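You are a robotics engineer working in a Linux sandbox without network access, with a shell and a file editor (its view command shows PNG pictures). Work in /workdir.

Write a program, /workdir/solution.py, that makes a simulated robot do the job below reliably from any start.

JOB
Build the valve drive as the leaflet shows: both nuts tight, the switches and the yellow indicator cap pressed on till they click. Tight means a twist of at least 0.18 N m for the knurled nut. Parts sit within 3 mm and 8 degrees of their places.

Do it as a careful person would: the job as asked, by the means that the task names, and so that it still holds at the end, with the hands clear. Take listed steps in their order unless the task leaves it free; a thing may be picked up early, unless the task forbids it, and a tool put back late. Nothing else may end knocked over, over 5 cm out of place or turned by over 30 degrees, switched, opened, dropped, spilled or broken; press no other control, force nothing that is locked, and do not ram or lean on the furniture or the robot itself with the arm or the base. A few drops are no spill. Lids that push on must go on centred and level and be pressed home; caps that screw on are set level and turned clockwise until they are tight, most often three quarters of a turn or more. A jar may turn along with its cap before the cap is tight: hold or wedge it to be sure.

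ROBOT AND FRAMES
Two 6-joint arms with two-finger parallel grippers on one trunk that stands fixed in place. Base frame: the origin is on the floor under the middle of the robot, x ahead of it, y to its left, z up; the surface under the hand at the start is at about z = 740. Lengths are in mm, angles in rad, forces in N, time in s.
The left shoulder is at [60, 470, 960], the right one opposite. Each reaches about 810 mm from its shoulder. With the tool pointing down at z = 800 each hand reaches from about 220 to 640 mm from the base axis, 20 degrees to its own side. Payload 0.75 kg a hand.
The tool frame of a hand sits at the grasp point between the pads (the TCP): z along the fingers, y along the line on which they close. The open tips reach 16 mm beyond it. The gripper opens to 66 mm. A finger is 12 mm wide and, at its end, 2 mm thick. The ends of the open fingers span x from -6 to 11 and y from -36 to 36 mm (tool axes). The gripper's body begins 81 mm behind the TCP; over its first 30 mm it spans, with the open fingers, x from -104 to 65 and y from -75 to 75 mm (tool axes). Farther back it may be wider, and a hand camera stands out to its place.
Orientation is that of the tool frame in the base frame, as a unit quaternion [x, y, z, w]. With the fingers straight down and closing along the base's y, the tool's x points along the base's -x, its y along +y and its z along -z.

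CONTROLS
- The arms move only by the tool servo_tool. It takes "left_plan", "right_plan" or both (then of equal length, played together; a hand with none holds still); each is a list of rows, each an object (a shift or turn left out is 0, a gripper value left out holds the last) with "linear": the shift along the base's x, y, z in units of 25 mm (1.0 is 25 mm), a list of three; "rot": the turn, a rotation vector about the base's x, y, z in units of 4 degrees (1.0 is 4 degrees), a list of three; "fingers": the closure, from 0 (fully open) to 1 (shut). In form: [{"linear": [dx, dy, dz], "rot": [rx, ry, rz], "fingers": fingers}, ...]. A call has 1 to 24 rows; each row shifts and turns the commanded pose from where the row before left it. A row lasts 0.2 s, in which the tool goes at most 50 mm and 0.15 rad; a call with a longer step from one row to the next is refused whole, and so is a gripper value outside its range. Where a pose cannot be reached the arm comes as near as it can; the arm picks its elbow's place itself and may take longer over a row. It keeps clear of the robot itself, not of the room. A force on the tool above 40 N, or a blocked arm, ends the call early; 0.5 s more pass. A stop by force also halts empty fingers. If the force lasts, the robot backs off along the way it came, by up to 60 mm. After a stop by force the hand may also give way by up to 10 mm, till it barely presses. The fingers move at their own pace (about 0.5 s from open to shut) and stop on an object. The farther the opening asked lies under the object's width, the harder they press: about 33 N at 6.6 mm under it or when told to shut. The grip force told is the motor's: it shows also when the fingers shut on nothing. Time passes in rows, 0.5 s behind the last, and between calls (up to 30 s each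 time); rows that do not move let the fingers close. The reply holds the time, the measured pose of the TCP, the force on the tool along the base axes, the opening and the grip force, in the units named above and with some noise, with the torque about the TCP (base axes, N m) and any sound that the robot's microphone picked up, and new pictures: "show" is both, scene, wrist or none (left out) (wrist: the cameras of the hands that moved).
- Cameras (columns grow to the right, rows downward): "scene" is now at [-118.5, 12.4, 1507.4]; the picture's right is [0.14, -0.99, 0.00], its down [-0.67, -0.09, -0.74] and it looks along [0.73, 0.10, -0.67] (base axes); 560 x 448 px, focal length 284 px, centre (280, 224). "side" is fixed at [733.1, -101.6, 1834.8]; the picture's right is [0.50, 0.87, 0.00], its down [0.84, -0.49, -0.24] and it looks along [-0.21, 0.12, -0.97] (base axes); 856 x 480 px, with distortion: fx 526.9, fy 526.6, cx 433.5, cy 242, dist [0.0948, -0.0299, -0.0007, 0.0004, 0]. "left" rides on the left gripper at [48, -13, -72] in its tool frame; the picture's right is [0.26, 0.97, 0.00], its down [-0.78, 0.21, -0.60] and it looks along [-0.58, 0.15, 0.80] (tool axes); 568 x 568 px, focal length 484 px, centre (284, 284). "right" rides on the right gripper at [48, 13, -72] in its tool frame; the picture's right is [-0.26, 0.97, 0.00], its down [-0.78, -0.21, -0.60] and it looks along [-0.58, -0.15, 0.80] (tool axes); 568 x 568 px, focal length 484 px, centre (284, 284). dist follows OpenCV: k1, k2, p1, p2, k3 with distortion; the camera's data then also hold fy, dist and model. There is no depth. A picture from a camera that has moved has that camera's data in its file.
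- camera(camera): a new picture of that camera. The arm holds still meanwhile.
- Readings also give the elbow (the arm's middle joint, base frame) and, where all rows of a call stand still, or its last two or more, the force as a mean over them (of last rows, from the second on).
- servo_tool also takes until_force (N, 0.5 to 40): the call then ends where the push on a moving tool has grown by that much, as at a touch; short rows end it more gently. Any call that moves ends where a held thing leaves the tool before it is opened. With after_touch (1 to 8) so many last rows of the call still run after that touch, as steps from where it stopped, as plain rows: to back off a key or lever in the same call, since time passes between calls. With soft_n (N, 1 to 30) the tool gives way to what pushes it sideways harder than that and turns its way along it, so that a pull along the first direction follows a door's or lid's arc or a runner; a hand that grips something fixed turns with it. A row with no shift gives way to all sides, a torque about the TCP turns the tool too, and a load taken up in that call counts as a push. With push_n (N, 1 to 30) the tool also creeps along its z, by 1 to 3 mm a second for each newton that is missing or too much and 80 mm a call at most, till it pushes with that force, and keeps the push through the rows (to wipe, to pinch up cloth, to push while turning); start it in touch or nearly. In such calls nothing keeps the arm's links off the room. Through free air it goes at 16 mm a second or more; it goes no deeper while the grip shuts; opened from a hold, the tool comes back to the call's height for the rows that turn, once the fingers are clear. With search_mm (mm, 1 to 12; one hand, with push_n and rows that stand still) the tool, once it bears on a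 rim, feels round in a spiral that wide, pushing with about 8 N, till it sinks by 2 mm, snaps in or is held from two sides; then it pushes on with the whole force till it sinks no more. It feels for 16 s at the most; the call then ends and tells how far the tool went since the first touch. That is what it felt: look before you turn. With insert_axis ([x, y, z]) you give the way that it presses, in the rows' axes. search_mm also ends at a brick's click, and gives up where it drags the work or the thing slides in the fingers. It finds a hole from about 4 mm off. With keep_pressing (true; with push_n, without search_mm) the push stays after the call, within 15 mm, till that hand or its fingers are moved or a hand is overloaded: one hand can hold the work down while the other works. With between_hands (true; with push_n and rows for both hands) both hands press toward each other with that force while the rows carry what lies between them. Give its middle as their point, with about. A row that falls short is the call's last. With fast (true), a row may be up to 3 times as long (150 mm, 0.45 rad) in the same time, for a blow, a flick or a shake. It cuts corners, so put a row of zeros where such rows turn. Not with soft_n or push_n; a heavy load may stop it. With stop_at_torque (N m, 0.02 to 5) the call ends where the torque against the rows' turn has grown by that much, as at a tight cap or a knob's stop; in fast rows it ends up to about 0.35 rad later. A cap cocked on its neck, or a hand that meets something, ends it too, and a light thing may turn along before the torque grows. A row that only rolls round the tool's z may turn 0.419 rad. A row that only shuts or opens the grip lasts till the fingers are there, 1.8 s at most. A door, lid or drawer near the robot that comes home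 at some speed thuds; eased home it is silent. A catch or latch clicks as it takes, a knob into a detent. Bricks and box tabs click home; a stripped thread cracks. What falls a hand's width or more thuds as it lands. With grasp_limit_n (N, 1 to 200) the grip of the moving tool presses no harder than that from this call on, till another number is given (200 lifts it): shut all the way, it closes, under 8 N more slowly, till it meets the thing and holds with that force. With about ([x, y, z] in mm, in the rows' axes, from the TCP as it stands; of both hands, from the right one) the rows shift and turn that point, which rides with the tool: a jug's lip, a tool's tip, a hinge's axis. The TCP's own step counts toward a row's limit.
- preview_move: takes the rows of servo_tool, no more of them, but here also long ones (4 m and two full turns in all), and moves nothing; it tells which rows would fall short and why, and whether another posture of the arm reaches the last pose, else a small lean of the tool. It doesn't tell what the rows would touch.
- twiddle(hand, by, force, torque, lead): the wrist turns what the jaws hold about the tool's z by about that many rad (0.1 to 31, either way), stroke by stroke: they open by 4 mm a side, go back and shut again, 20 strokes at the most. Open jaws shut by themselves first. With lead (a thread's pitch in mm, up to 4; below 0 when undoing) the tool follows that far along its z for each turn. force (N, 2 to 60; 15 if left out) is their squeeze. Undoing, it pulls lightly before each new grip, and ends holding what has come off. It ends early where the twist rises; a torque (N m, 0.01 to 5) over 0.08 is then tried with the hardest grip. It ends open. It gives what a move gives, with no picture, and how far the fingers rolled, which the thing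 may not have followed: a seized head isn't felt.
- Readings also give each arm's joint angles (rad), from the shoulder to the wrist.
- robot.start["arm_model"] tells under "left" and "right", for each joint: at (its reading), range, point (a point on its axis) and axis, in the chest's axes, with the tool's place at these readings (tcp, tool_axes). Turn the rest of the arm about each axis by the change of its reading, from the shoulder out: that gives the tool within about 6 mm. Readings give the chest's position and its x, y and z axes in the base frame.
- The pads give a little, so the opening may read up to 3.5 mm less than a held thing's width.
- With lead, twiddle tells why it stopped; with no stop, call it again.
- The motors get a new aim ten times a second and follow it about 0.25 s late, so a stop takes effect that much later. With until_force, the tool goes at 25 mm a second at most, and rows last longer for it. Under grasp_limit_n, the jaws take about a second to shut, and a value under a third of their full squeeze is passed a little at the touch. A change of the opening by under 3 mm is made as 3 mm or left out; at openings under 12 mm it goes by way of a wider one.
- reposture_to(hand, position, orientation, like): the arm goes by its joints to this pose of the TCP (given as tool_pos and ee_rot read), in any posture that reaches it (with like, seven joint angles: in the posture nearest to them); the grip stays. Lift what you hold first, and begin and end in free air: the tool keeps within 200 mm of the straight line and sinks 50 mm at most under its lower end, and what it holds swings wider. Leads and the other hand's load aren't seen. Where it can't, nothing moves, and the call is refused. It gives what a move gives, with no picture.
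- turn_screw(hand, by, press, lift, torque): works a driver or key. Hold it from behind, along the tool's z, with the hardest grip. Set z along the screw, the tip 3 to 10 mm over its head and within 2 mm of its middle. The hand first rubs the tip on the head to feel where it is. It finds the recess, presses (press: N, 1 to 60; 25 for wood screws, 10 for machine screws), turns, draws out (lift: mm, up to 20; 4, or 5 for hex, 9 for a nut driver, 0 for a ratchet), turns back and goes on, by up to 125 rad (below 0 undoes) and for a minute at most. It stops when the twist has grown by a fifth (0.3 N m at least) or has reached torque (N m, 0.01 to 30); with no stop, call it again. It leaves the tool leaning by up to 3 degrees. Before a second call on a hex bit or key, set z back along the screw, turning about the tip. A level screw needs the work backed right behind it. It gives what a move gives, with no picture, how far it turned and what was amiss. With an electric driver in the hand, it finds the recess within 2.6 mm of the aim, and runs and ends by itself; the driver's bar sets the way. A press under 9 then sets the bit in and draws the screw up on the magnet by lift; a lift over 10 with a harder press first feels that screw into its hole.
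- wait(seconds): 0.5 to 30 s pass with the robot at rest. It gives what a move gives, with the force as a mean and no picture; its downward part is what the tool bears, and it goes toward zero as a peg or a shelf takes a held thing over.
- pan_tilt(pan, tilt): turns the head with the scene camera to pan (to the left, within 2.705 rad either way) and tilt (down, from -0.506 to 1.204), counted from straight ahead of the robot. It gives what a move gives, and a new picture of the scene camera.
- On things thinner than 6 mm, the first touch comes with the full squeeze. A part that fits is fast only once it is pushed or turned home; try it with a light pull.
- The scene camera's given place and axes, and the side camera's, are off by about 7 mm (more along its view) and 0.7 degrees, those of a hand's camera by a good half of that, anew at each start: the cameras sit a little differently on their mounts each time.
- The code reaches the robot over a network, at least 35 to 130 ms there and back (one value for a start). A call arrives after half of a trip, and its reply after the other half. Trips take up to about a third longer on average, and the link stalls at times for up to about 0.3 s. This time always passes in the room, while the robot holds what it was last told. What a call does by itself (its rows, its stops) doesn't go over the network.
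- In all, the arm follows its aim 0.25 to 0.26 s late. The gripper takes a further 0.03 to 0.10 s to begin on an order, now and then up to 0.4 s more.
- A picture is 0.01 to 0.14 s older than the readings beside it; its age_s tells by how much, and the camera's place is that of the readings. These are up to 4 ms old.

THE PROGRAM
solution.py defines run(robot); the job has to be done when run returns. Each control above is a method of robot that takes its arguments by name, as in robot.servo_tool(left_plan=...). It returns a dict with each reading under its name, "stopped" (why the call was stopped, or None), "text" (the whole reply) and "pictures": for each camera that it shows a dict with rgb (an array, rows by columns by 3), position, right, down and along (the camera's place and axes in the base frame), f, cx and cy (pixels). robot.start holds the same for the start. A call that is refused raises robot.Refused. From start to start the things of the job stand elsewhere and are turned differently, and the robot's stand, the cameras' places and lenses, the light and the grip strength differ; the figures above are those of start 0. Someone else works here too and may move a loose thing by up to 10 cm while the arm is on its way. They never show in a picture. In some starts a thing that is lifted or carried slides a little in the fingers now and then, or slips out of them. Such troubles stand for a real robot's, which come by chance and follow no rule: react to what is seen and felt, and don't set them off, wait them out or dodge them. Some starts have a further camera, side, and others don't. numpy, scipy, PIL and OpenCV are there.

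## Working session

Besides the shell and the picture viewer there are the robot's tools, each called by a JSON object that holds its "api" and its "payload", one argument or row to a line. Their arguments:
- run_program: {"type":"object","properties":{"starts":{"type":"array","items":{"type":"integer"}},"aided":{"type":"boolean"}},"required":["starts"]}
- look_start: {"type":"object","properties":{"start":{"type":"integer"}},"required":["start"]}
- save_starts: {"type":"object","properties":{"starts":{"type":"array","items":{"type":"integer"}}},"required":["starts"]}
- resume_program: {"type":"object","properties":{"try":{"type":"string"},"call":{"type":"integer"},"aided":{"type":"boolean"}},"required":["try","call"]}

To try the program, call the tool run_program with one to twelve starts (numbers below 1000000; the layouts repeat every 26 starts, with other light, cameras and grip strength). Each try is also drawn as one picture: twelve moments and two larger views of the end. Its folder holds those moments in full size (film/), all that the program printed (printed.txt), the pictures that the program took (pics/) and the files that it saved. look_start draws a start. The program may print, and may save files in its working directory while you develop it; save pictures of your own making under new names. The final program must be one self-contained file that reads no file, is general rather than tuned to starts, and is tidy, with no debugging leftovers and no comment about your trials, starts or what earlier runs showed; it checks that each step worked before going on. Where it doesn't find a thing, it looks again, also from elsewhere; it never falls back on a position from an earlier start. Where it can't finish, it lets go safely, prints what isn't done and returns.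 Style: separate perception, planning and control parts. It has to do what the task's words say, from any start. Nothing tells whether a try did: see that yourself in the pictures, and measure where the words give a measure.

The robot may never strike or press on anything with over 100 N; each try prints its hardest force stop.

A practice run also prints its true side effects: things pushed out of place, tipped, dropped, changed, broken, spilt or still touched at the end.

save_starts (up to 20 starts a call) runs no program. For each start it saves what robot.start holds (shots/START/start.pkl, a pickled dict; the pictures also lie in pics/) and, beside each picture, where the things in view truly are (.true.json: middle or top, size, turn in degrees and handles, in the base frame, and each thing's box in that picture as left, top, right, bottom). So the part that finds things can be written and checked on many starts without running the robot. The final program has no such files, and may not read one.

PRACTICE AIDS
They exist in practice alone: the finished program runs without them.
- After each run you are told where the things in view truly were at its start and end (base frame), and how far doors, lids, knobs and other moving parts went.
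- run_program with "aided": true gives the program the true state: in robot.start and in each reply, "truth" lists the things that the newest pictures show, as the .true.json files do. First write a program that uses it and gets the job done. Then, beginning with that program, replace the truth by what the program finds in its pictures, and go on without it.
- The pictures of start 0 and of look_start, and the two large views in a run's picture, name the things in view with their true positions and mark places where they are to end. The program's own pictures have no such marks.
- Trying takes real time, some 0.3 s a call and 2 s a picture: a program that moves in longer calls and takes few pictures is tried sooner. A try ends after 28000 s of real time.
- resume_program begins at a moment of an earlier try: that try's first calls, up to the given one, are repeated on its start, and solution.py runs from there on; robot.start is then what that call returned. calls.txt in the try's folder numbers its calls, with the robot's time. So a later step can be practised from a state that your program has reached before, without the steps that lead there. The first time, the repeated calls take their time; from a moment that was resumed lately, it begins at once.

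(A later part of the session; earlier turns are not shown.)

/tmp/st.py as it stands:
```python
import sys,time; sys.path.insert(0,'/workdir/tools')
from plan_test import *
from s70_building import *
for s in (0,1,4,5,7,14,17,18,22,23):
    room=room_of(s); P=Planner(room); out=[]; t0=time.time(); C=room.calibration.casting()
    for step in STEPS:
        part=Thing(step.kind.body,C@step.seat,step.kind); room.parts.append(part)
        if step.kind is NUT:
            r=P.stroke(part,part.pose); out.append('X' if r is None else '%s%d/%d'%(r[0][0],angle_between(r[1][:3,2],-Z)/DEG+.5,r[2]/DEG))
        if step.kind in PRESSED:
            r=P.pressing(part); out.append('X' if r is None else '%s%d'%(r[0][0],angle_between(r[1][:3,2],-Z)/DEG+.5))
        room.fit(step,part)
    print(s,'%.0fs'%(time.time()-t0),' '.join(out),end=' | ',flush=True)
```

```bash
cd /workdir; cat src/s65* src/s70*; cat dev/full.py
```

```text
from s60_handling import *  # LINK

# =====================================================================================
# Control: screwing the nuts tight and pressing parts home
# =====================================================================================

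TIGHT = 0.2              # N m beyond the wrist's friction, where the job asks for 0.18
SEATED = 0.7             # a nut that is seen this little over its seat may be down on it
NEARLY_DOWN = 2.2        # and one that is seen this high may be down too, if it goes no lower
ROLL_FORCE = 2.5         # of a pad on the side of a nut
LAST_STROKE = 45 * DEG   # enough to tighten a nut that has been rolled down


class Fastener:
    def __init__(self, eyes):
        self.eyes, self.planner = eyes, eyes.planner
        self.room, self.calibration = eyes.room, eyes.calibration

    def push_home(self, arm, point, forces):
        """Press a point of the tool straight down, harder and harder, till a click is heard."""
        at = arm.tool
        for force in forces:
            if arm.clicked:
                break
            arm.push(-force * Z, point, at, 6 if force < 36 else 30)
            log("push", force, gap(arm.tool, at) * [1, 1, 1, 57, 57, 57], arm.force, arm.clicked, (arm.stopped or "")[:60])  # LINK
        arm.push(-1 * Z, point, stride=15)
        self.calibration.loosen(1.0)
        return arm.clicked

    def press_held(self, arm):
        arm.held.fast = self.push_home(arm, arm.in_hand[:3, 3], (14, 21, 27, 32))

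    def press(self, step, part):
        """Press a part home with the fingertips on its top."""
        plan = self.planner.pressing(part)
        if plan is None:
            raise Setback("the %s cannot be reached from above" % part.kind.name)
        hand, touch, point = plan
        arm, place = self.eyes.use(hand), self.room.on_casting(part.pose)
        arm.travel(*self.planner.lookout(hand, part.pose @ touch, 40))
        self.eyes.seen_on_casting(self.eyes.snap(arm), part, place)
        tool = part.pose @ touch
        arm.move(shifted(tool, 8 * Z), 12, PRESSED[part.kind][1])
        arm.settle(shifted(tool, 6 * Z), point, side=1.0, height=2.5)
        arm.clicked = False
        arm.move(shifted(tool, -2 * Z), 4, free=False)
        part.fast = self.push_home(arm, point, (18, 26, 32, 44, 58))
        arm.move(backed_off(tool), 14, free=False)
        arm.grip(FULL_OPENING)
        if not part.fast:
            self.planner.shunned.append((hand, tool))
            raise Setback("the %s did not click" % part.kind.name)

    def nut_place(self, step, height, angle=0.0):
        """The pose of a nut that stood this high over its seat, after a clockwise turn."""
        sunk = max(height - THREAD_PITCH * angle / (2 * np.pi), 0)
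        return self.calibration.casting() @ step.seat @ pose(sunk * Z, rot_z(-angle))

    def gauge(self, arm, step, nut, height):
        """How high a nut stands over its seat, and whether it is seen where it was expected."""
        seen = self.eyes.seen_on_casting(self.eyes.snap(arm), nut, shifted(step.seat, height * Z))
        place = self.room.on_casting(nut.pose)
        if seen and step.holds(place):
            height = float(np.clip(place[2, 3], step.seat[2, 3], step.rest[2, 3]) - step.seat[2, 3])
            nut.threaded |= place[2, 3] < step.rest[2, 3] - 2
        nut.pose = self.nut_place(step, height)
        return height, seen and step.holds(place) and norm(place[:2, 3] - step.seat[:2, 3]) < 1.8

    def look_at(self, arm, step, nut, height, grasp, opening):
        """Gauge a nut from behind a grasp. If it is not where it was expected, the casting may have been pushed."""
        for looked_again in (False, True):
            self.eyes.use(arm.hand)
            arm.travel(*self.planner.lookout(arm.hand, self.nut_place(step, height) @ grasp, opening))
            height, as_expected = self.gauge(arm, step, nut, height)
            if as_expected or looked_again:
                break
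            if nut.threaded:
                self.eyes.relocate_casting(arm.hand)
            elif not self.eyes.check_on_casting(nut, step):
                raise Setback("the nut is not on its post")
        return height

    def tighten(self, step, nut):
        """Screw a nut down till it is tight. Where the wrist has little room, it is rolled most of the way."""
        height = max(self.room.on_casting(nut.pose)[2, 3] - step.seat[2, 3], 0)
        stroke = self.planner.stroke(nut, self.nut_place(step, 0))
        if stroke is None:
            raise Setback("the nut cannot be turned")
        rolling = self.planner.rolling(nut, self.nut_place(step, 0)) if stroke[2] < np.pi else None
        log("stroke", stroke[0], stroke[2] / DEG, angle_between(stroke[1][:3, 2], -Z) / DEG, rolling and angle_between(rolling[1][:3, 2], -Z) / DEG)  # LINK
        if rolling and height > SEATED:
            height = self.roll_down(step, nut, height, *rolling)
        if rolling and height < 2 * SEATED:
            stroke = self.planner.stroke(nut, self.nut_place(step, 0), LAST_STROKE) or stroke
        self.screw(step, nut, height, *stroke)

    def surround(self, arm, tool, opening):
        """From the lookout, take the opened fingers round a nut."""
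        arm.move(backed_off(tool, 25), opening=opening)
        if arm.move(tool, 12):
            arm.settle(tool, side=1.3, height=1.5, turn=2 * DEG)
        if arm.stopped or apply(arm.tool, TIP)[2] > apply(tool, TIP)[2] + 5:
            arm.move(backed_off(tool), 14, free=False)
            self.planner.shunned.append((arm.hand, tool))
            raise Setback("the fingers did not get round the nut")

    def roll(self, arm, start, way, force):
        """One pad draws the nut along on the way out, the other on the way back; False if they have slid off it."""
        across = np.cross(Z, unit(way))
        cycle = [(share, -1) for share in (0, 0, 0.25, 0.5, 0.75, 1)] + [(share, 1) for share in (1, 1, 0.75, 0.5, 0.25, 0)]
        tools = [shifted(start, share * way + side * ((ROLL_OPENING - 25.2) / 2 + 0.07 * share * norm(way)) * across)
                 for share, side in cycle]
        done = arm.rub(tools, [side * force * across for _, side in cycle])
        off = apply(arm.tool, TIP) - apply(tools[-1], TIP)
        return done and abs(off @ across) < 5 and off[2] < 7

    def roll_down(self, step, nut, height, hand, first, way):
        """Spin a nut down between open fingers, till it is seen to go no lower."""
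        def start():
            return self.nut_place(step, 0.6 * height) @ first
        arm, force, before = self.eyes.use(hand), ROLL_FORCE, np.inf
        for _ in range(16):
            height = self.look_at(arm, step, nut, height, first, ROLL_OPENING + 10)
            log("roll", height, force, norm(way))  # LINK
            gain = THREAD_PITCH * norm(way) / 90
            stalled = before - height < 1.5 * gain
            if max(before, height) < SEATED or (stalled and height < NEARLY_DOWN):
                break
            force, before = min(force + stalled, 4.5) if height > NEARLY_DOWN else ROLL_FORCE, height
            self.surround(arm, start(), ROLL_OPENING + 10)
            arm.grip(ROLL_OPENING)
            for cycle in range(int(np.clip(height / gain + 3, 4, 10))):
                if not self.roll(arm, start(), self.nut_place(step, 0)[:3, :3] @ way, force):
                    log("slid off", cycle, arm.stopped or "")  # LINK
                    way, force = way * max(0.88, ROLL_STROKES[-1] / norm(way)), ROLL_FORCE
                    before = before if cycle > 1 or height < SEATED else np.inf
                    break
                height = max(height - gain, 0)
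            arm.move(arm.tool, 8, ROLL_OPENING + 10, free=False)
            arm.move(backed_off(arm.tool), 14, free=False)
            arm.synced = False
            self.calibration.loosen(1.0)
        return height

    def screw(self, step, nut, height, hand, grasp, span):
        """Turn a nut clockwise stroke by stroke, till it is down and stops the wrist time after time."""
        def tool_at(angle):
            return self.nut_place(step, height, angle) @ grasp

        def path(first, last):
            return [arm.joints_for(tool_at(a)) for a in np.linspace(first, last, int(abs(last - first) / 0.07) + 2)[1:]]
        arm, opening = self.eyes.use(hand), NUT_WIDTH + 2 * STROKE_GAP
        upright = angle_between(grasp[:3, 2], -Z) < 14 * DEG
        stops, total, overturned, around = 0, 0.0, 0.0, False
        enough = 2 if span > 25 * DEG else 4
        while not nut.fast:
            if stops > enough + 3 or total > 9 * 2 * np.pi:
                self.planner.shunned.append((hand, tool_at(0)))
                raise Setback("the nut does not come down tight")
            if around:
                height = self.gauge(arm, step, nut, height)[0]
                arm.settle(tool_at(0), side=1.3, height=1.5, turn=2 * DEG)
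            else:
                height = self.look_at(arm, step, nut, height, grasp, opening)
                self.surround(arm, tool_at(0), opening)
            arm.grip(0)
            if abs(arm.opening - NUT_WIDTH) > 3.5:
                arm.grip(opening)
                raise Setback("the fingers did not close on the nut")
            angle = span
            if not arm.follow(path(0, span), 25, free=False, stop_at_torque=TIGHT):
                short = heading(arm.tool[:3, 1]) - heading(tool_at(span)[:3, 1])
                angle = span - np.clip((short + 0.2) % (2 * np.pi) - 0.2, 0, span)
            resisted = "torque" in (arm.stopped or "")
            log("turned", angle / DEG, height, arm.torque @ arm.tool[:3, 2] / arm.tool[2, 2], arm.force, gap(arm.tool, tool_at(angle)) * [1, 1, 1, 57, 57, 57], (arm.stopped or "")[:70])  # LINK
            if resisted:
                # The hand swings back at a stop, so it ends with a plain turn forward.
                last = min(angle + 15 * DEG, span + 4 * DEG * upright)
                arm.follow(path(angle, last), 25, free=False, rest=1)
                log("snug", arm.torque @ arm.tool[:3, 2] / arm.tool[2, 2], arm.opening)  # LINK
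                angle = last
            arm.grip(opening)
            self.calibration.loosen(0.5 if upright else 1.0)
            stops, total = (stops + 1) * resisted, total + max(angle, 0.5)
            overturned += angle * (height < SEATED)
            height = max(height - THREAD_PITCH * angle / (2 * np.pi), 0)
            # Fingers too weak to stop the wrist slip on the seated nut, and then it is as tight as they can make it.
            nut.fast = (stops >= enough and height < SEATED * (2 + stops - enough)) or overturned > 3.3 * np.pi
            around = upright and not nut.fast
            if around:
                arm.sync()
                arm.follow(path(angle, 0), swing=0.35 if span > np.pi else ROW_TURN)
            else:
                arm.move(backed_off(arm.tool), 14)
        nut.pose, nut.threaded = self.nut_place(step, 0), True
from s65_fastening import *  # LINK

# =====================================================================================
# The job, step by step
# =====================================================================================

MOST_MOVES = 20          # for one step of the leaflet


class Builder:
    def __init__(self, robot):
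        self.room = Room(Calibration())
        self.planner = Planner(self.room)
        self.arms = both_arms(robot, self.planner)
        self.eyes = Eyes(robot, self.arms, self.planner)
        self.handler, self.fastener = Handler(self.eyes), Fastener(self.eyes)

    def candidates(self, step):
        """The parts that could serve for the step, the nearest to its seat first."""
        room, kind = self.room, step.kind
        if kind in room.lost or not room.of_kind(kind):
            self.eyes.find(kind)
        if not room.of_kind(kind):
            raise Setback("the %s was not found" % kind.name)
        return sorted(room.of_kind(kind), key=lambda part: norm(room.on_casting(part.pose)[:3, 3] - step.seat[:3, 3]))

    def bring(self, step, parts):
        """Move one of the parts onto the step's seat, or to where a better grasp can be had."""
        if self.handler.misses >= 3 and step.kind is not TOP_PLATE and self.handler.drag(parts[0]):
            return
        for part in parts:
            transfer = self.planner.transfer(part, self.room.calibration.casting() @ step.rest)
            if transfer:
                break
        else:
            if self.handler.drag(parts[0]):
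                return
            self.room.lose(parts[0])
            raise Setback("no hand can bring the %s to its seat" % step.kind.name)
        log("transfer", transfer.hand, transfer.seated, "lean", angle_between(transfer.tool(part)[:3, 2], -Z) / DEG, part.middle)  # LINK
        arm = self.handler.pick(part, transfer)
        if not transfer.seated:
            self.handler.set_down(arm, [transfer.goal])
            return
        self.handler.put_on(arm, step)
        if part.kind in PRESSED:
            self.fastener.press_held(arm)
        self.handler.release(arm, RELEASE_GAP)
        part.pose = self.room.calibration.casting() @ (step.seat if part.fast else step.rest)

    def advance(self, step):
        """Make the next move of a step; True once the step is seen to be done."""
        room, parts = self.room, self.candidates(step)
        part, place = parts[0], room.on_casting(parts[0].pose)
        if not part.threaded:
            if not step.holds(place):
                self.bring(step, parts)
                return False
            if not self.eyes.check_on_casting(part, step):
                raise Setback("the %s is not in its place" % part.kind.name)
        if part.kind is NUT and not part.fast:
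            self.fastener.tighten(step, part)
        elif part.kind in PRESSED and not part.fast:
            self.fastener.press(step, part)
        else:
            room.fit(step, part)
        return step in room.fitted

    def carry_out(self, step):
        reason, upset = "the %s does not stay in its place" % step.kind.name, False
        log("==", step.kind.name)  # LINK
        for _ in range(MOST_MOVES):
            try:
                self.handler.free_hands()
                if upset:
                    upset = False
                    self.eyes.relocate_casting()
                if self.advance(step):
                    return
            except Setback as setback:
                reason, upset = str(setback), True
                log("SETBACK", reason)  # LINK
        raise Setback(reason)

    def withdraw(self):
        """Leave both hands empty and clear of the work."""
        for _ in range(3):
            try:
                self.handler.free_hands()
                for arm in self.arms.values():
                    self.eyes.park(arm)
                return
            except Setback as setback:
                print("While withdrawing:", setback)

    def build(self):
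        try:
            self.eyes.survey()
            for step in STEPS:
                self.carry_out(step)
        except Setback as setback:
            print("Stopped:", setback)
        finally:
            self.withdraw()
        undone = [step.kind.name for step in STEPS if step not in self.room.fitted]
        print("Not done: " + ", ".join(undone) if undone else "The valve drive is built.")


def run(robot):
    Builder(robot).build()
"dev run of the whole builder with logs"
from rig import *
import resource
def attach(robot,B):
    robot.watch(B.arms); robot.B=B; robot.marks={}
    def log(*a):
        line='%d %.0fs '%(robot.n,robot.t)+' '.join('%.2f'%x if isinstance(x,float) else str(x) for x in a)
        robot.notes.append(line)
        with open('notes.txt','a') as f: f.write(line+'\n')
        if a[0] in('==','SETBACK'): robot.marks[robot.n]=state(B)
    for m in list(sys.modules.values()):
        if getattr(m,'__name__','')[:1]=='s' and m.__name__[1:3].isdigit(): m.log=log
    return log
def state(B):
    room=B.room
    return copy.deepcopy(dict(cal=room.calibration.__dict__,trays={k:t.pose for k,t in room.trays.items()},leaflet=room.leaflet.pose if room.leaflet else None,edge=room.edge,
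        parts=[(q.kind.name,q.pose,q.quality,q.fast) for q in room.parts],fitted=[STEPS.index(s) for s in room.fitted],greys=B.eyes.greys,
        lost={k.name:v for k,v in room.lost.items()},picked_at=B.handler.picked_at,
        arms={h:dict({k:v for k,v in a.__dict__.items() if k in('command','synced','bias','width','gripped','in_hand')},held=room.parts.index(a.held) if a.held in room.parts else None) for h,a in B.arms.items()}))
def put(B,S):
    room=B.room; room.calibration.__dict__.update(S['cal']); by={k.name:k for k in KINDS}; room.casting_found=True
    room.trays={k:Thing(tray_body(k),T,quality=.8) for k,T in S['trays'].items()}; room.leaflet=Thing(leaflet_body(),S['leaflet']); room.edge=S.get('edge',pose([min(T[0,3] for T in S['trays'].values())-215,0,740]))
    for n,T,q,fast in S['parts']: room.parts.append(Thing(by[n].body,T,by[n],q)); room.parts[-1].fast=fast
    for i in S['fitted']:
        p=Thing(STEPS[i].kind.body,pose(),STEPS[i].kind); room.parts.append(p); room.fit(STEPS[i],p)
    for h,a in B.arms.items():
        s=dict(S['arms'][h]); held=s.pop('held'); a.__dict__.update(s); a.held=None if held is None else room.parts[held]
    B.eyes.greys=S['greys']; room.lost={by[k]:v for k,v in S['lost'].items()}; B.handler.picked_at=S['picked_at']
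def go(robot,resume=None,last=len(STEPS),limit=1500):
    robot=Spy(robot); B=Builder(robot); log=attach(robot,B); why=''; t0=time.time()
    adv=B.advance
    def advance(step):
        if robot.t>limit: raise RuntimeError('time')
        last=[n.split('SETBACK')[1] for n in robot.notes[max(i for i,n in enumerate(robot.notes) if ' == ' in n):] if 'SETBACK' in n]
        if len(last)>4 or sum('not found' in n for n in last): raise RuntimeError('setbacks')
        return adv(step)
    B.advance=advance
    try:
        if resume:
            D=pickle.load(open('/workdir/runs/%s/log.pkl'%resume[0],'rb')); put(B,D['marks'][resume[1]]); robot.n=resume[1]
        else:
            B.eyes.survey(); log('survey',' '.join('%s:%.2f'%(p.kind.name[:8],p.quality) for p in B.room.parts))
        for step in STEPS[:last]:
            if step not in B.room.fitted: B.carry_out(step)
    except Setback as s: why=str(s)
    except Exception: why=traceback.format_exc(); log(why); why=why[-300:] if 'RuntimeError' not in why else why[-25:]
    robot.marks[robot.n]=state(B)
    try: B.withdraw()
    except Exception: why+=traceback.format_exc()[-200:]
    robot.save(marks=robot.marks,**{'final':state(B)})
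    print('fitted',len(B.room.fitted),'setbacks',sum('SETBACK' in n for n in robot.notes),'%.0fs'%robot.t,'cpu %.0f'%time.process_time(),'MB',resource.getrusage(resource.RUSAGE_SELF).ru_maxrss//1024,why)
```

```bash
cd /workdir; cat tools/st.py; cat tools/sub.py; grep -n "slant" src/*.py; cat runs/027_start85/notes.txt | sed -n '/== top plate/,$p' | cut -c1-200 | head -70; sed -n '/def check_hold/,/def [a-z_]*(self/p' src/s55*
```

```text
"helpers: a room and planner from a mark of a run"
import sys; sys.path.insert(0,'/workdir/dev')
from logs import *
def room_of(S):
    room=Room(Calibration()); room.calibration.__dict__.update(copy.deepcopy(S['cal'])); room.casting_found=True
    room.trays={k:Thing(tray_body(k),T,quality=.8) for k,T in S['trays'].items()}; room.leaflet=Thing(leaflet_body(),S['leaflet']); room.edge=S['edge']
    for n,T,q,fast in S['parts']: room.parts.append(Thing(BYNAME[n].body,T,BYNAME[n],q))
    for i in S['fitted']:
        p=Thing(STEPS[i].kind.body,pose(),STEPS[i].kind); room.parts.append(p); room.fit(STEPS[i],p)
    return room
def shot(D,n): return min(D['shots'],key=lambda s:abs(s['n']-n))
def sub(f,a,b,n=1):
    f='/workdir/src/'+f if '/' not in f else f
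    import glob; f=glob.glob(f+'*')[0] if not f.endswith('.py') else f
    s=open(f).read(); assert s.count(a)>=1,(f,a); assert n!=1 or s.count(a)==1,(f,a,s.count(a)); open(f,'w').write(s.replace(a,b))
def between(f,a,b,new):
    "replace from the start of a up to (not including) b"
    import glob; f=glob.glob('/workdir/src/'+f+'*')[0]; s=open(f).read(); i=s.index(a); j=s.index(b,i) if b else len(s); assert s.count(a)==1,(a,s.count(a)); open(f,'w').write(s[:i]+new+s[j:])
src/s45_planning.py:96:        self.slant = pose()              # of the pose that the part is taken to have, from the one it has
src/s45_planning.py:99:        return part.pose @ self.slant @ self.grasp
src/s45_planning.py:215:                move.slant = inv(actual) @ taken_as
346 483s == top plate
346 483s transfer right False lean 37.76 [ 671.9 -294.4  759.1]
350 496s look [-0.1  6.8 -0.8  0.3 -0.   1.1] 0.76
354 501s closed 50.30 52 [-1.4 -0.6 -0.5  0.4  1.2 -0.1]
356 503s in hand 0.73 [-1.8  0.3 -1.5 -8.7  0.4  8.8] 50.30
356 503s SETBACK no free way for the right hand
359 514s in hand 0.76 [ 0.3  0.   0.  -0.8  0.6  0.4] 50.30
360 515s surprise [-2.9 14.7  5.5 -3.7  0.1 -8.8] [  0.   -5.1 -10.9]
361 517s down 1.50 [ 1.7  8.6 15.8  2.1 -0.9 -0. ]
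361 517s SETBACK the top plate did not come down to the bench
363 521s SETBACK no free way for the right hand
365 528s SETBACK the top plate slipped out of the fingers
368 530s casting 4 True 0.80 297.30 [-0.9  0.3  1.1  0.  -0.1 -0.1]
490 714s SETBACK the top plate was not found
492 717s casting 4 True 0.78 305.81 [ 0.1 -0.1  0.3 -0.1  0.  -0. ]
492 717s Traceback (most recent call last):
  File "/workdir/dev/full.py", line 44, in go
    if step not in B.room.fitted: B.carry_out(step)
                                  ~~~~~~~~~~~^^^^^^
  File "/workdir/src/s70_building.py", line 78, in carry_out
    if self.advance(step):
       ~~~~~~~~~~~~^^^^^^
  File "/workdir/dev/full.py", line 35, in advance
    if len(last)>4 or sum('not found' in n for n in last): raise RuntimeError('setbacks')
                                                           ^^^^^^^^^^^^^^^^^^^^^^^^^^^^^^
RuntimeError: setbacks

    def check_hold(self, arm, picture):
        """Measure how the held part sits between the fingers; False if it is not seen there."""
        kind, mount = arm.held.kind, self.calibration.mount(arm.hand)
        view, best = picture.screened(picture.blockers[:1]), Fit(None)
        for start, shift, swing in ((arm.gripped, 1.2, 1.5), (arm.in_hand, 4.0, 5.0), (arm.in_hand, 7.0, 20.0)):
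            spread = spread_of([shift, 0.3 * shift, shift], np.array([0.7 * shift, swing, 0.8 * shift]) * DEG)
            spread = carried(spread, start[:3, 3] - TIP)
            spread[3:, 3:] += np.outer(start[:3, 2], start[:3, 2]) * (0 if kind.copies else kind.yaw_period / 2.5) ** 2
            fit = fit_part(view, kind, inv(mount) @ start, rotated(spread, mount[:3, :3].T), self.rng, 3)
            best = fit if fit.agreement > best.agreement + 0.07 else best
            if best.agreement > 0.85 - 0.03 * shift:
                break
        log("in hand", best.agreement, None if best.pose is None else gap(mount @ best.pose, arm.gripped) * [1, 1, 1, 57, 57, 57], arm.opening)  # LINK
        if best.agreement > 0.36:
            arm.in_hand = mount @ best.pose
            arm.held.pose = arm.tool @ arm.in_hand
            if norm(gap(arm.in_hand, arm.gripped) * [1, 1, 1, 40, 40, 40]) > 3:
                arm.gripped = arm.in_hand
        return best.agreement > 0.36

    def seen_on_casting(self, picture, part, expected):
```

```bash
cd /workdir; cat src/s55*
```

```text
from s50_arm import *  # LINK

# =====================================================================================
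# Control: looking round
# =====================================================================================

SCAN_PATTERN = ((0, 0), (0, -120), (0, 120), (-95, 100), (-95, -100), (95, 0), (95, 130), (95, -130), (0, 240), (-170, 0))
PARKED = {hand: pose([300, -480 * SIDE[hand], 1010], tool_axes(0)) for hand in HANDS}


class Eyes:
    """Takes the hands' cameras to where they are needed and keeps the room up to date."""

    def __init__(self, robot, arms, planner):
        self.robot, self.arms, self.planner = robot, arms, planner
        self.room, self.calibration = planner.room, planner.room.calibration
        self.rng = np.random.default_rng(0)
        self.greys = {hand: [] for hand in HANDS}

    def use(self, hand):
        """This hand's arm, with the other one out of its way."""
        for other in self.arms.values():
            if other.hand != hand:
                self.park(other)
        return self.arms[hand]

    def park(self, arm):
        if norm(arm.tool[:3, 3] - PARKED[arm.hand][:3, 3]) > 60:
            arm.travel(PARKED[arm.hand])

    def snap(self, arm):
        picture = arm.picture()
        greys = self.greys[arm.hand]
        if len(greys) < 5:
            greys.append(bench_grey(picture))
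        picture.grey = np.median(greys, 0)
        return picture

    def around(self, picture, subject=None):
        """The picture with everything but the subject (by default the casting) known to be in front."""
        back = inv(picture.camera)
        others = [thing for thing in self.room.things()
                  if thing is not subject and (subject or thing.body is not self.room.assembly)]
        return picture.screened(picture.blockers + [(thing.body, back @ thing.pose, -0.4) for thing in others
                                                    if norm(thing.pose[:3, 3] - picture.camera[:3, 3]) < 450])

    def view(self, hand, target, distance, **wishes):
        """A picture of a point, with the fingers open unless they hold a part; None if the hand cannot get one."""
        T = self.planner.viewpoint(hand, np.asarray(target, float), distance, **wishes)
        if T is None:
            return None
        arm = self.use(hand)
        arm.travel(T, None if arm.held else FULL_OPENING)
        return self.snap(arm)

    def learn_fingers(self, picture):
        arm = self.arms[picture.hand]
        expected = inv(self.calibration.mount(arm.hand))
        spread = carried(spread_of(3.5, 0.35 * DEG), expected[:3, 3])
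        fit = locate(picture.screened([]), fingers_body(arm.opening), expected, spread, self.rng)
        if fit.agreement > 0.55:
            self.calibration.saw_fingers(arm.hand, fit)
        return fit.agreement > 0.55

    def learn_casting(self, picture, pushes=(0, 8)):
        """Fit the casting in a picture and correct the calibration by it. It may have been pushed this far."""
        view, before = self.around(picture), self.calibration.casting()
        for pushed in pushes:
            trial = copy.deepcopy(self.calibration)
            trial.loosen(pushed)
            expected, covariance = trial.expect(picture.hand, picture.joints)
            fit = locate(view, self.room.assembly, expected, 1.5 * covariance, self.rng)
            needs = ((0.72, 70), (0.6, 250)) if pushed else ((0.55, 30), (0.72, 12))
            good = any(fit.agreement > agreement and fit.support > support for agreement, support in needs)
            log("casting", pushed, good, fit.agreement, fit.support, (picture.camera[:3, :3] @ gap(fit.pose, expected).reshape(2, 3).T).T.ravel() * [1, 1, 1, 57, 57, 57])  # LINK
            if good:
                self.calibration.loosen(pushed)
                self.calibration.saw_casting(picture.hand, picture.joints, fit)
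                picture.camera = self.calibration.camera(picture.hand, picture.joints)
                self.room.carry_along(before)
            if good or fit.support < 25 * fit.agreement:
                break
        return good

    def relocate_casting(self, hand=None):
        """Look at the whole casting from above, since it may have been pushed; the picture that shows it, if any."""
        centre = self.calibration.casting()[:3, 3] + 50 * Z
        hand = hand or min(HANDS, key=lambda hand: norm(self.arms[hand].tool[:3, 3] - centre))
        for distance, turn in ((250, 0), (300, 25), (300, -25)):
            picture = self.view(hand, centre, distance, lean=5 * DEG, turn=turn * DEG, lowest=BENCH_Z + 160)
            if picture and self.learn_casting(picture, (4, 18)):
                return picture
        return None

    def overview(self, attempt):
        pan, tilt = ((0.0, 0.75), (0.15, 0.68), (-0.15, 0.82))[attempt]
        return Picture(self.robot.pan_tilt(pan=pan, tilt=tilt)["pictures"]["scene"])

    def find_casting(self, guess):
        for aside in (0, 110, -110):
            centre = guess + aside * Y
            for hand in sorted(HANDS, key=lambda hand: SIDE[hand] * centre[1]):
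                picture = self.view(hand, centre, 330, lean=0.0, lowest=BENCH_Z + 150)
                fit = casting_in(picture, self.room.assembly, centre, self.rng) if picture else Fit(None)
                if fit.agreement > 0.65 and fit.support > 130:
                    self.calibration.set_casting(picture.camera @ fit.pose)
                    self.calibration.saw_casting(hand, picture.joints, fit)
                    self.room.casting_found = True
                    return hand
        raise Setback("the casting was not found")

    def calibrate(self, hand):
        """Look at the casting from several sides, which shows the zero errors of the joints."""
        centre, seen = self.calibration.casting()[:3, 3] + 40 * Z, 0
        for lean, turn, distance in ((0, 0, 300), (40, 25, 220), (15, -30, 220), (25, 0, 260), (10, 35, 260)):
            if seen < 3:
                picture = self.view(hand, centre, distance, lean=lean * DEG, turn=SIDE[hand] * turn * DEG,
                                    lowest=BENCH_Z + 125)
                seen += bool(picture and self.learn_casting(picture))

    def learn_tray(self, picture, tray):
        """Fit a tray in a picture; where it does not match at its place, it may have been pushed."""
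        view, expected = self.around(picture, tray), inv(picture.camera) @ tray.pose
        for shift in (5, 14) if tray.quality else (14,):
            spread = picture.spread([shift, shift, 1.2], np.array([0.5, 0.5, shift / 3]) * DEG)
            fit = locate(view, tray.body, expected, spread, self.rng, 2)
            if (fit.agreement > 0.6 and fit.support > 25) or (shift == 5 and fit.agreement > 0.68 and fit.support > 12):
                T = picture.camera @ fit.pose
                tray.pose, tray.quality = pose([*T[:2, 3], BENCH_Z], rot_z(heading(T[:3, 0]))), fit.agreement
            if fit.agreement > 0.55 or fit.support < 25 * fit.agreement:
                break

    def survey(self):
        """Find the furniture of the job and calibrate both hands."""
        room = self.room
        for arm in self.arms.values():
            self.park(arm)
        for attempt in range(3):
            overview = self.overview(attempt)
            trays = trays_in_overview(overview)
            if trays:
                break
        else:
            raise Setback("the trays were not found")
        room.trays = {side: Thing(tray_body(side), T) for side, T in trays.items()}
        for arm in self.arms.values():
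            if not self.learn_fingers(arm.picture()):
                picture = self.view(arm.hand, trays[arm.hand][:3, 3], 330, lowest=BENCH_Z + 150)
                if not (picture and self.learn_fingers(picture)):
                    raise Setback("the %s camera does not show its fingers" % arm.hand)
        first = self.find_casting((trays["left"][:3, 3] + trays["right"][:3, 3]) / 2 - 20 * X)
        casting = self.calibration.casting()
        align_overview(overview, casting)
        nearest = min(T[0, 3] for T in trays.values()) - 120
        leaflet, edge = leaflet_in_overview(overview, casting), bench_edge_in_overview(overview, nearest)
        room.leaflet = Thing(leaflet_body(), pose(casting[:3, 3] + 175 * X) if leaflet is None else leaflet)
        room.edge = pose([nearest - 35, 0, BENCH_Z]) if edge is None else edge
        for hand in sorted(HANDS, key=lambda hand: hand != first):
            self.calibrate(hand)
            self.scan(hand, [kind for kind in KINDS if kind.side == hand], room.trays[hand].pose[:3, 3], 3, 6)

    def wanting(self, kinds):
        return [kind for kind in kinds
                if self.room.missing(kind) > 0 or any(part.quality < SURE for part in self.room.of_kind(kind))]

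    def scan(self, side, kinds, centre, fewest, most, turn=0.0, thorough=False):
        """Look at the bench round a point till the parts of these kinds are found."""
        tray, taken = self.room.trays[side], 0
        for dx, dy in SCAN_PATTERN:
            if taken >= most or (taken >= fewest and not self.wanting(kinds)):
                break
            target = np.r_[centre[:2], BENCH_Z] + [dx, -SIDE[side] * dy, 0]
            hand = min(HANDS, key=lambda hand: norm(target - SHOULDER[hand]) - 80 * (hand == side))
            picture = self.view(hand, target, 310, turn=turn)
            if picture:
                taken += 1
                self.learn_tray(picture, tray)
                spot_parts(picture, self.room, kinds if taken <= fewest else self.wanting(kinds), self.rng, thorough)

    def find(self, kind):
        """Look for a part: where it was last, then round its tray, the casting and the other tray."""
        room, last_seen = self.room, self.room.lost.pop(kind, None)
        casting, askance = self.calibration.casting()[:3, 3], 35 * DEG * SIDE[kind.side]
        places = [(kind.side, room.trays[kind.side].pose[:3, 3], 10, 0.0), (kind.side, casting, 5, 0.0),
                  *((side, tray.pose[:3, 3], 5, 0.0) for side, tray in room.trays.items() if side != kind.side),
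                  (kind.side, casting, 10, askance), (kind.side, room.trays[kind.side].pose[:3, 3], 10, askance)]
        if last_seen is not None:
            side = min(HANDS, key=lambda side: norm(room.trays[side].pose[:3, 3] - last_seen))
            places[:0] = [(side, last_seen, 5, 0.0), (side, last_seen, 2, askance)]
        wanted = len(room.of_kind(kind)) + (room.missing(kind) > 0)
        for side, centre, most, turn in places:
            if len(room.of_kind(kind)) < wanted:
                self.scan(side, [kind], centre, 1, most, turn, True)
        return len(room.of_kind(kind)) >= wanted

    def examine(self, part):
        """Look at a loose part from above; False if it is not there."""
        for hand in sorted(HANDS, key=lambda hand: norm(part.middle - SHOULDER[hand])):
            picture = self.view(hand, part.middle, 190 + part.kind.radius)
            if picture:
                return self.inspect(picture, part)
        return True

    def inspect(self, picture, part):
        """Fit a loose part and its neighbours in a close picture; False if it is not there."""
        room, middle = self.room, part.middle
        for tray in room.trays.values():
            if norm(tray.pose[:3, 3] - middle) < 220:
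                self.learn_tray(picture, tray)
        for other in sorted(room.parts, key=lambda other: other is not part):
            if other is part or norm(other.middle - middle) < 80 + other.kind.radius:
                view = self.around(picture, other)
                whole = view.shows(apply(inv(picture.camera) @ other.pose, other.corners + 2 * Z)).mean()
                fit = refit(view, room, other, self.rng) if other is part or whole > 0.6 else None
                confirmed = fit and norm(gap(picture.camera @ fit.pose, other.pose)[:3]) < 3
                if fit and fit.agreement > FOUND - 0.11 * confirmed:
                    other.pose = picture.camera @ fit.pose
                    other.quality = fit.agreement if other is part else max(fit.agreement, other.quality)
                elif other is part or (fit and whole > 0.9 and fit.agreement < 0.35):
                    room.lose(other)
        spot_parts(picture, room, [kind for kind in KINDS if room.missing(kind) > 0 and kind is not part.kind], self.rng)
        if part not in room.parts or part.quality < SURE:
            part.quality += 0.05         # another reading of the picture has to be clearly better
            spot_parts(picture, room, [part.kind], self.rng, True)
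        return part in room.parts

    def check_hold(self, arm, picture):
        """Measure how the held part sits between the fingers; False if it is not seen there."""
        kind, mount = arm.held.kind, self.calibration.mount(arm.hand)
        view, best = picture.screened(picture.blockers[:1]), Fit(None)
        for start, shift, swing in ((arm.gripped, 1.2, 1.5), (arm.in_hand, 4.0, 5.0), (arm.in_hand, 7.0, 20.0)):
            spread = spread_of([shift, 0.3 * shift, shift], np.array([0.7 * shift, swing, 0.8 * shift]) * DEG)
            spread = carried(spread, start[:3, 3] - TIP)
            spread[3:, 3:] += np.outer(start[:3, 2], start[:3, 2]) * (0 if kind.copies else kind.yaw_period / 2.5) ** 2
            fit = fit_part(view, kind, inv(mount) @ start, rotated(spread, mount[:3, :3].T), self.rng, 3)
            best = fit if fit.agreement > best.agreement + 0.07 else best
            if best.agreement > 0.85 - 0.03 * shift:
                break
        log("in hand", best.agreement, None if best.pose is None else gap(mount @ best.pose, arm.gripped) * [1, 1, 1, 57, 57, 57], arm.opening)  # LINK
        if best.agreement > 0.36:
            arm.in_hand = mount @ best.pose
            arm.held.pose = arm.tool @ arm.in_hand
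            if norm(gap(arm.in_hand, arm.gripped) * [1, 1, 1, 40, 40, 40]) > 3:
                arm.gripped = arm.in_hand
        return best.agreement > 0.36

    def seen_on_casting(self, picture, part, expected):
        """Fit the casting, and a part that was left on it at the expected pose (casting's frame)."""
        kind, best = part.kind, Fit(None)
        part.pose = self.calibration.casting() @ expected
        self.learn_casting(picture)
        part.pose = self.calibration.casting() @ expected
        view = self.around(picture, part)
        for shift, height, tilt, yaw in ((0.5, 0.7, 0.6, 4), (0.6, 7, 1, 10), (3, 8, 6, 10)):
            yaw = yaw * DEG if kind.copies else max(kind.yaw_period / 2.5, 0.01)
            spread = picture.spread([shift, shift, height], [tilt * DEG, tilt * DEG, yaw])
            fit = fit_part(view, kind, inv(picture.camera) @ part.pose, spread, self.rng, 3)
            best = fit if fit.agreement > best.agreement + 0.06 else best
            if best.agreement > 0.8:
                break
        log("seen", best.agreement, None if best.pose is None else gap(self.room.on_casting(picture.camera @ best.pose), expected) * [1, 1, 1, 57, 57, 57])  # LINK
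        if best.agreement > 0.5:
            part.pose = picture.camera @ best.pose
        return best.agreement > 0.5

    def check_on_casting(self, part, step):
        """Whether a part that was left on the casting is seen in its place; it is lost if it does not show at all."""
        expected = pose([*step.seat[:2, 3], self.room.on_casting(part.pose)[2, 3]])
        for arm in self.arms.values():
            if (norm(apply(arm.tool, TIP) - part.middle) < 90 and self.seen_on_casting(self.snap(arm), part, expected)
                    and step.holds(self.room.on_casting(part.pose))):
                return True
        whole = self.relocate_casting()
        middle = apply(self.calibration.casting() @ expected, part.kind.centre)
        hands = sorted(HANDS, key=lambda hand: norm(middle - SHOULDER[hand]))
        closer = (self.view(hand, middle, distance, lean=10 * DEG, turn=turn * DEG, lowest=BENCH_Z + 110)
                  for distance, hand, turn in itertools.product((190, 270), hands, (25, -25)))
        for picture in itertools.chain(itertools.islice(filter(None, closer), 4), filter(None, [whole])):
            if self.seen_on_casting(picture, part, expected):
                return step.holds(self.room.on_casting(part.pose))
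        self.room.lose(part)
        return False
```

```bash
cd /workdir; grep -n "turned\|stroke\|snug\|roll\|==" runs/027_start96/notes.txt | sed -n '/nut/,$p' | cut -c1-170 | awk 'NR<40 || (NR%6==0)' | head -70; grep -n "TOP_PLATE = \|^TOP_PLATE" -A4 src/s22*; grep -n STIFFNESS src/s25*
```

```text
162:221 318s == nut
177:241 344s stroke right 129.00 28.00 48.00
180:245 356s roll 7.20 2.50 19.00
183:264 396s roll 4.67 2.50 19.00
186:282 435s roll 1.45 2.50 19.00
190:296 462s roll 0.00 2.50 16.72
194:305 474s roll 0.00 2.50 14.71
197:313 485s turned 18.05 0.00 -0.15 [-6.8  7.2 -3.4] [ 0.4  0.6 -0.6 -0.1  0.1 -0. ] stopped in row 4 (left hand): the torque grew by the amount asked; the
198:314 486s snug 0.48 23.80
201:323 499s turned 25.39 0.00 -0.11 [ 4.3 -4.5  1.5] [ 0.6  1.2 -0.6 -0.2  0.9 -0. ] stopped in row 6 (left hand): the torque grew by the amount asked; the
202:324 500s snug 0.43 24.40
203:326 503s == nut
233:379 583s stroke left 12.00 56.00 56.00
236:381 586s roll 7.20 2.50 11.00
239:399 630s roll 6.51 2.50 11.00
242:417 673s roll 5.68 2.50 11.00
245:435 716s roll 4.96 2.50 11.00
248:453 760s roll 4.07 2.50 11.00
251:471 804s roll 3.01 2.50 11.00
254:489 847s roll 2.20 2.50 11.00
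257:507 890s roll 1.60 2.50 11.00
260:525 934s roll 0.86 2.50 11.00
263:541 970s roll 0.00 2.50 11.00
266:553 993s roll 0.04 2.50 11.00
269:559 1001s turned 12.00 0.00 -0.07 [-14.8   6.3   5. ] [-0.4 -0.  -0.8 -0.1  0.2 -0.1] 
272:567 1013s turned 12.00 0.00 0.21 [-13.6   5.2   3.5] [-0.2 -0.7 -0.5 -0.   0.3  0.4] 
275:575 1025s turned 12.00 0.00 -0.00 [-11.7   4.    2.6] [ 0.  -0.8  0.3 -0.1  0.1  0.4] 
278:583 1037s turned 12.00 0.06 -0.01 [-9.   1.8  1.2] [-0.2 -0.5 -0.4 -0.3  0.1  0.2] 
281:591 1047s turned 12.00 0.00 0.03 [ 3.8 -3.3  2. ] [ 0.1 -1.2  0.2 -0.3  0.   0.1] 
284:599 1058s turned 12.00 0.00 -0.02 [-11.1   4.5   2.4] [-0.  -0.6 -0.  -0.5  0.1  0.2] 
287:607 1069s turned 12.00 0.00 -0.01 [-12.6   5.5   3.8] [ 0.1 -0.8  0.6 -0.1  0.1  0.1] 
290:615 1081s turned 12.00 0.00 0.15 [-13.7   5.1   2.8] [ 0.1 -0.9  1.2 -0.1  0.2  0.3] 
293:624 1093s turned 12.00 0.00 0.04 [-11.1   3.7   3.6] [-0.1 -0.9 -0.5 -0.2 -0.   0.4] 
296:632 1105s turned 12.00 0.00 0.18 [-14.8   5.9   2.6] [ 0.  -0.9  0.9 -0.3  0.1  0. ] 
299:640 1116s turned 12.00 0.00 0.05 [-11.9   4.    2.9] [ 0.1 -1.   1.  -0.1  0.1  0.3] 
302:650 1129s turned 12.00 0.08 -0.02 [-12.9   5.2   3.5] [ 0.5 -0.8  1.1 -0.3  0.1  0.1] 
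305:658 1140s turned 12.00 0.00 0.09 [-14.8   6.2   2.7] [ 0.3 -1.   0.4 -0.3  0.2  0.2] 
308:666 1152s turned 12.00 0.00 -0.02 [-12.9   5.2   3.6] [-0.1 -1.2  0.7 -0.1 -0.   0.4] 
311:674 1163s turned 12.00 0.14 -0.04 [-10.9   4.5   3.4] [-0.2 -1.3 -0.4 -0.2 -0.   0.1] 
320:698 1197s turned 12.00 0.00 -0.06 [-12.9   4.7   1.9] [ 0.3 -1.1  0.1 -0.2  0.   0. ] 
338:748 1264s turned 12.00 0.00 0.08 [-11.7   5.7   3.4] [ 0.4 -0.8  0.7  0.   0.1  0.4] 
356:800 1335s turned 12.00 0.07 0.01 [-11.4   5.1   2.5] [-0.2 -0.9  1.   0.   0.1  0.2] 
374:850 1405s turned 12.00 0.00 -0.00 [-12.4   4.4   2.9] [-0.1 -1.   1.6 -0.1 -0.   0.2] 
392:900 1475s turned 12.00 0.00 0.17 [-11.9   3.5   2.3] [-0.4 -0.8 -0.7 -0.1  0.1  0.1] 
410:953 1546s turned 12.00 0.00 -0.05 [-12.3   4.9   2.8] [-0.1 -0.5 -0.3 -0.1  0.3  0.1] 
499:1117 1800s == orange cam
89:TOP_PLATE = Kind("top plate", plate_body(), "right", 1,
90-                 [([0, 180], 52, [(x, 0, z) for z in (-2.5, 1.2) for x in (0, -12, 12, -26, 26)])], None, "teal",
91-                 marks=[("teal", [lattice(range(-83, -26, 4), (-19.5, -14.7), [PLATE])])])
92-NUT = Kind("nut", nut_body(), "right", 0, all_round(26, 3.5, 7), (14, 12.3, 4.6), "brass",
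93-           marks=[("brass", drum(14, 12.3, 4.6, 4.1))])
15:STIFFNESS = np.array([72.0, 280.0, 240.0, 46.0, 95.0, 10.4]) * 1e3      # N mm / rad
```

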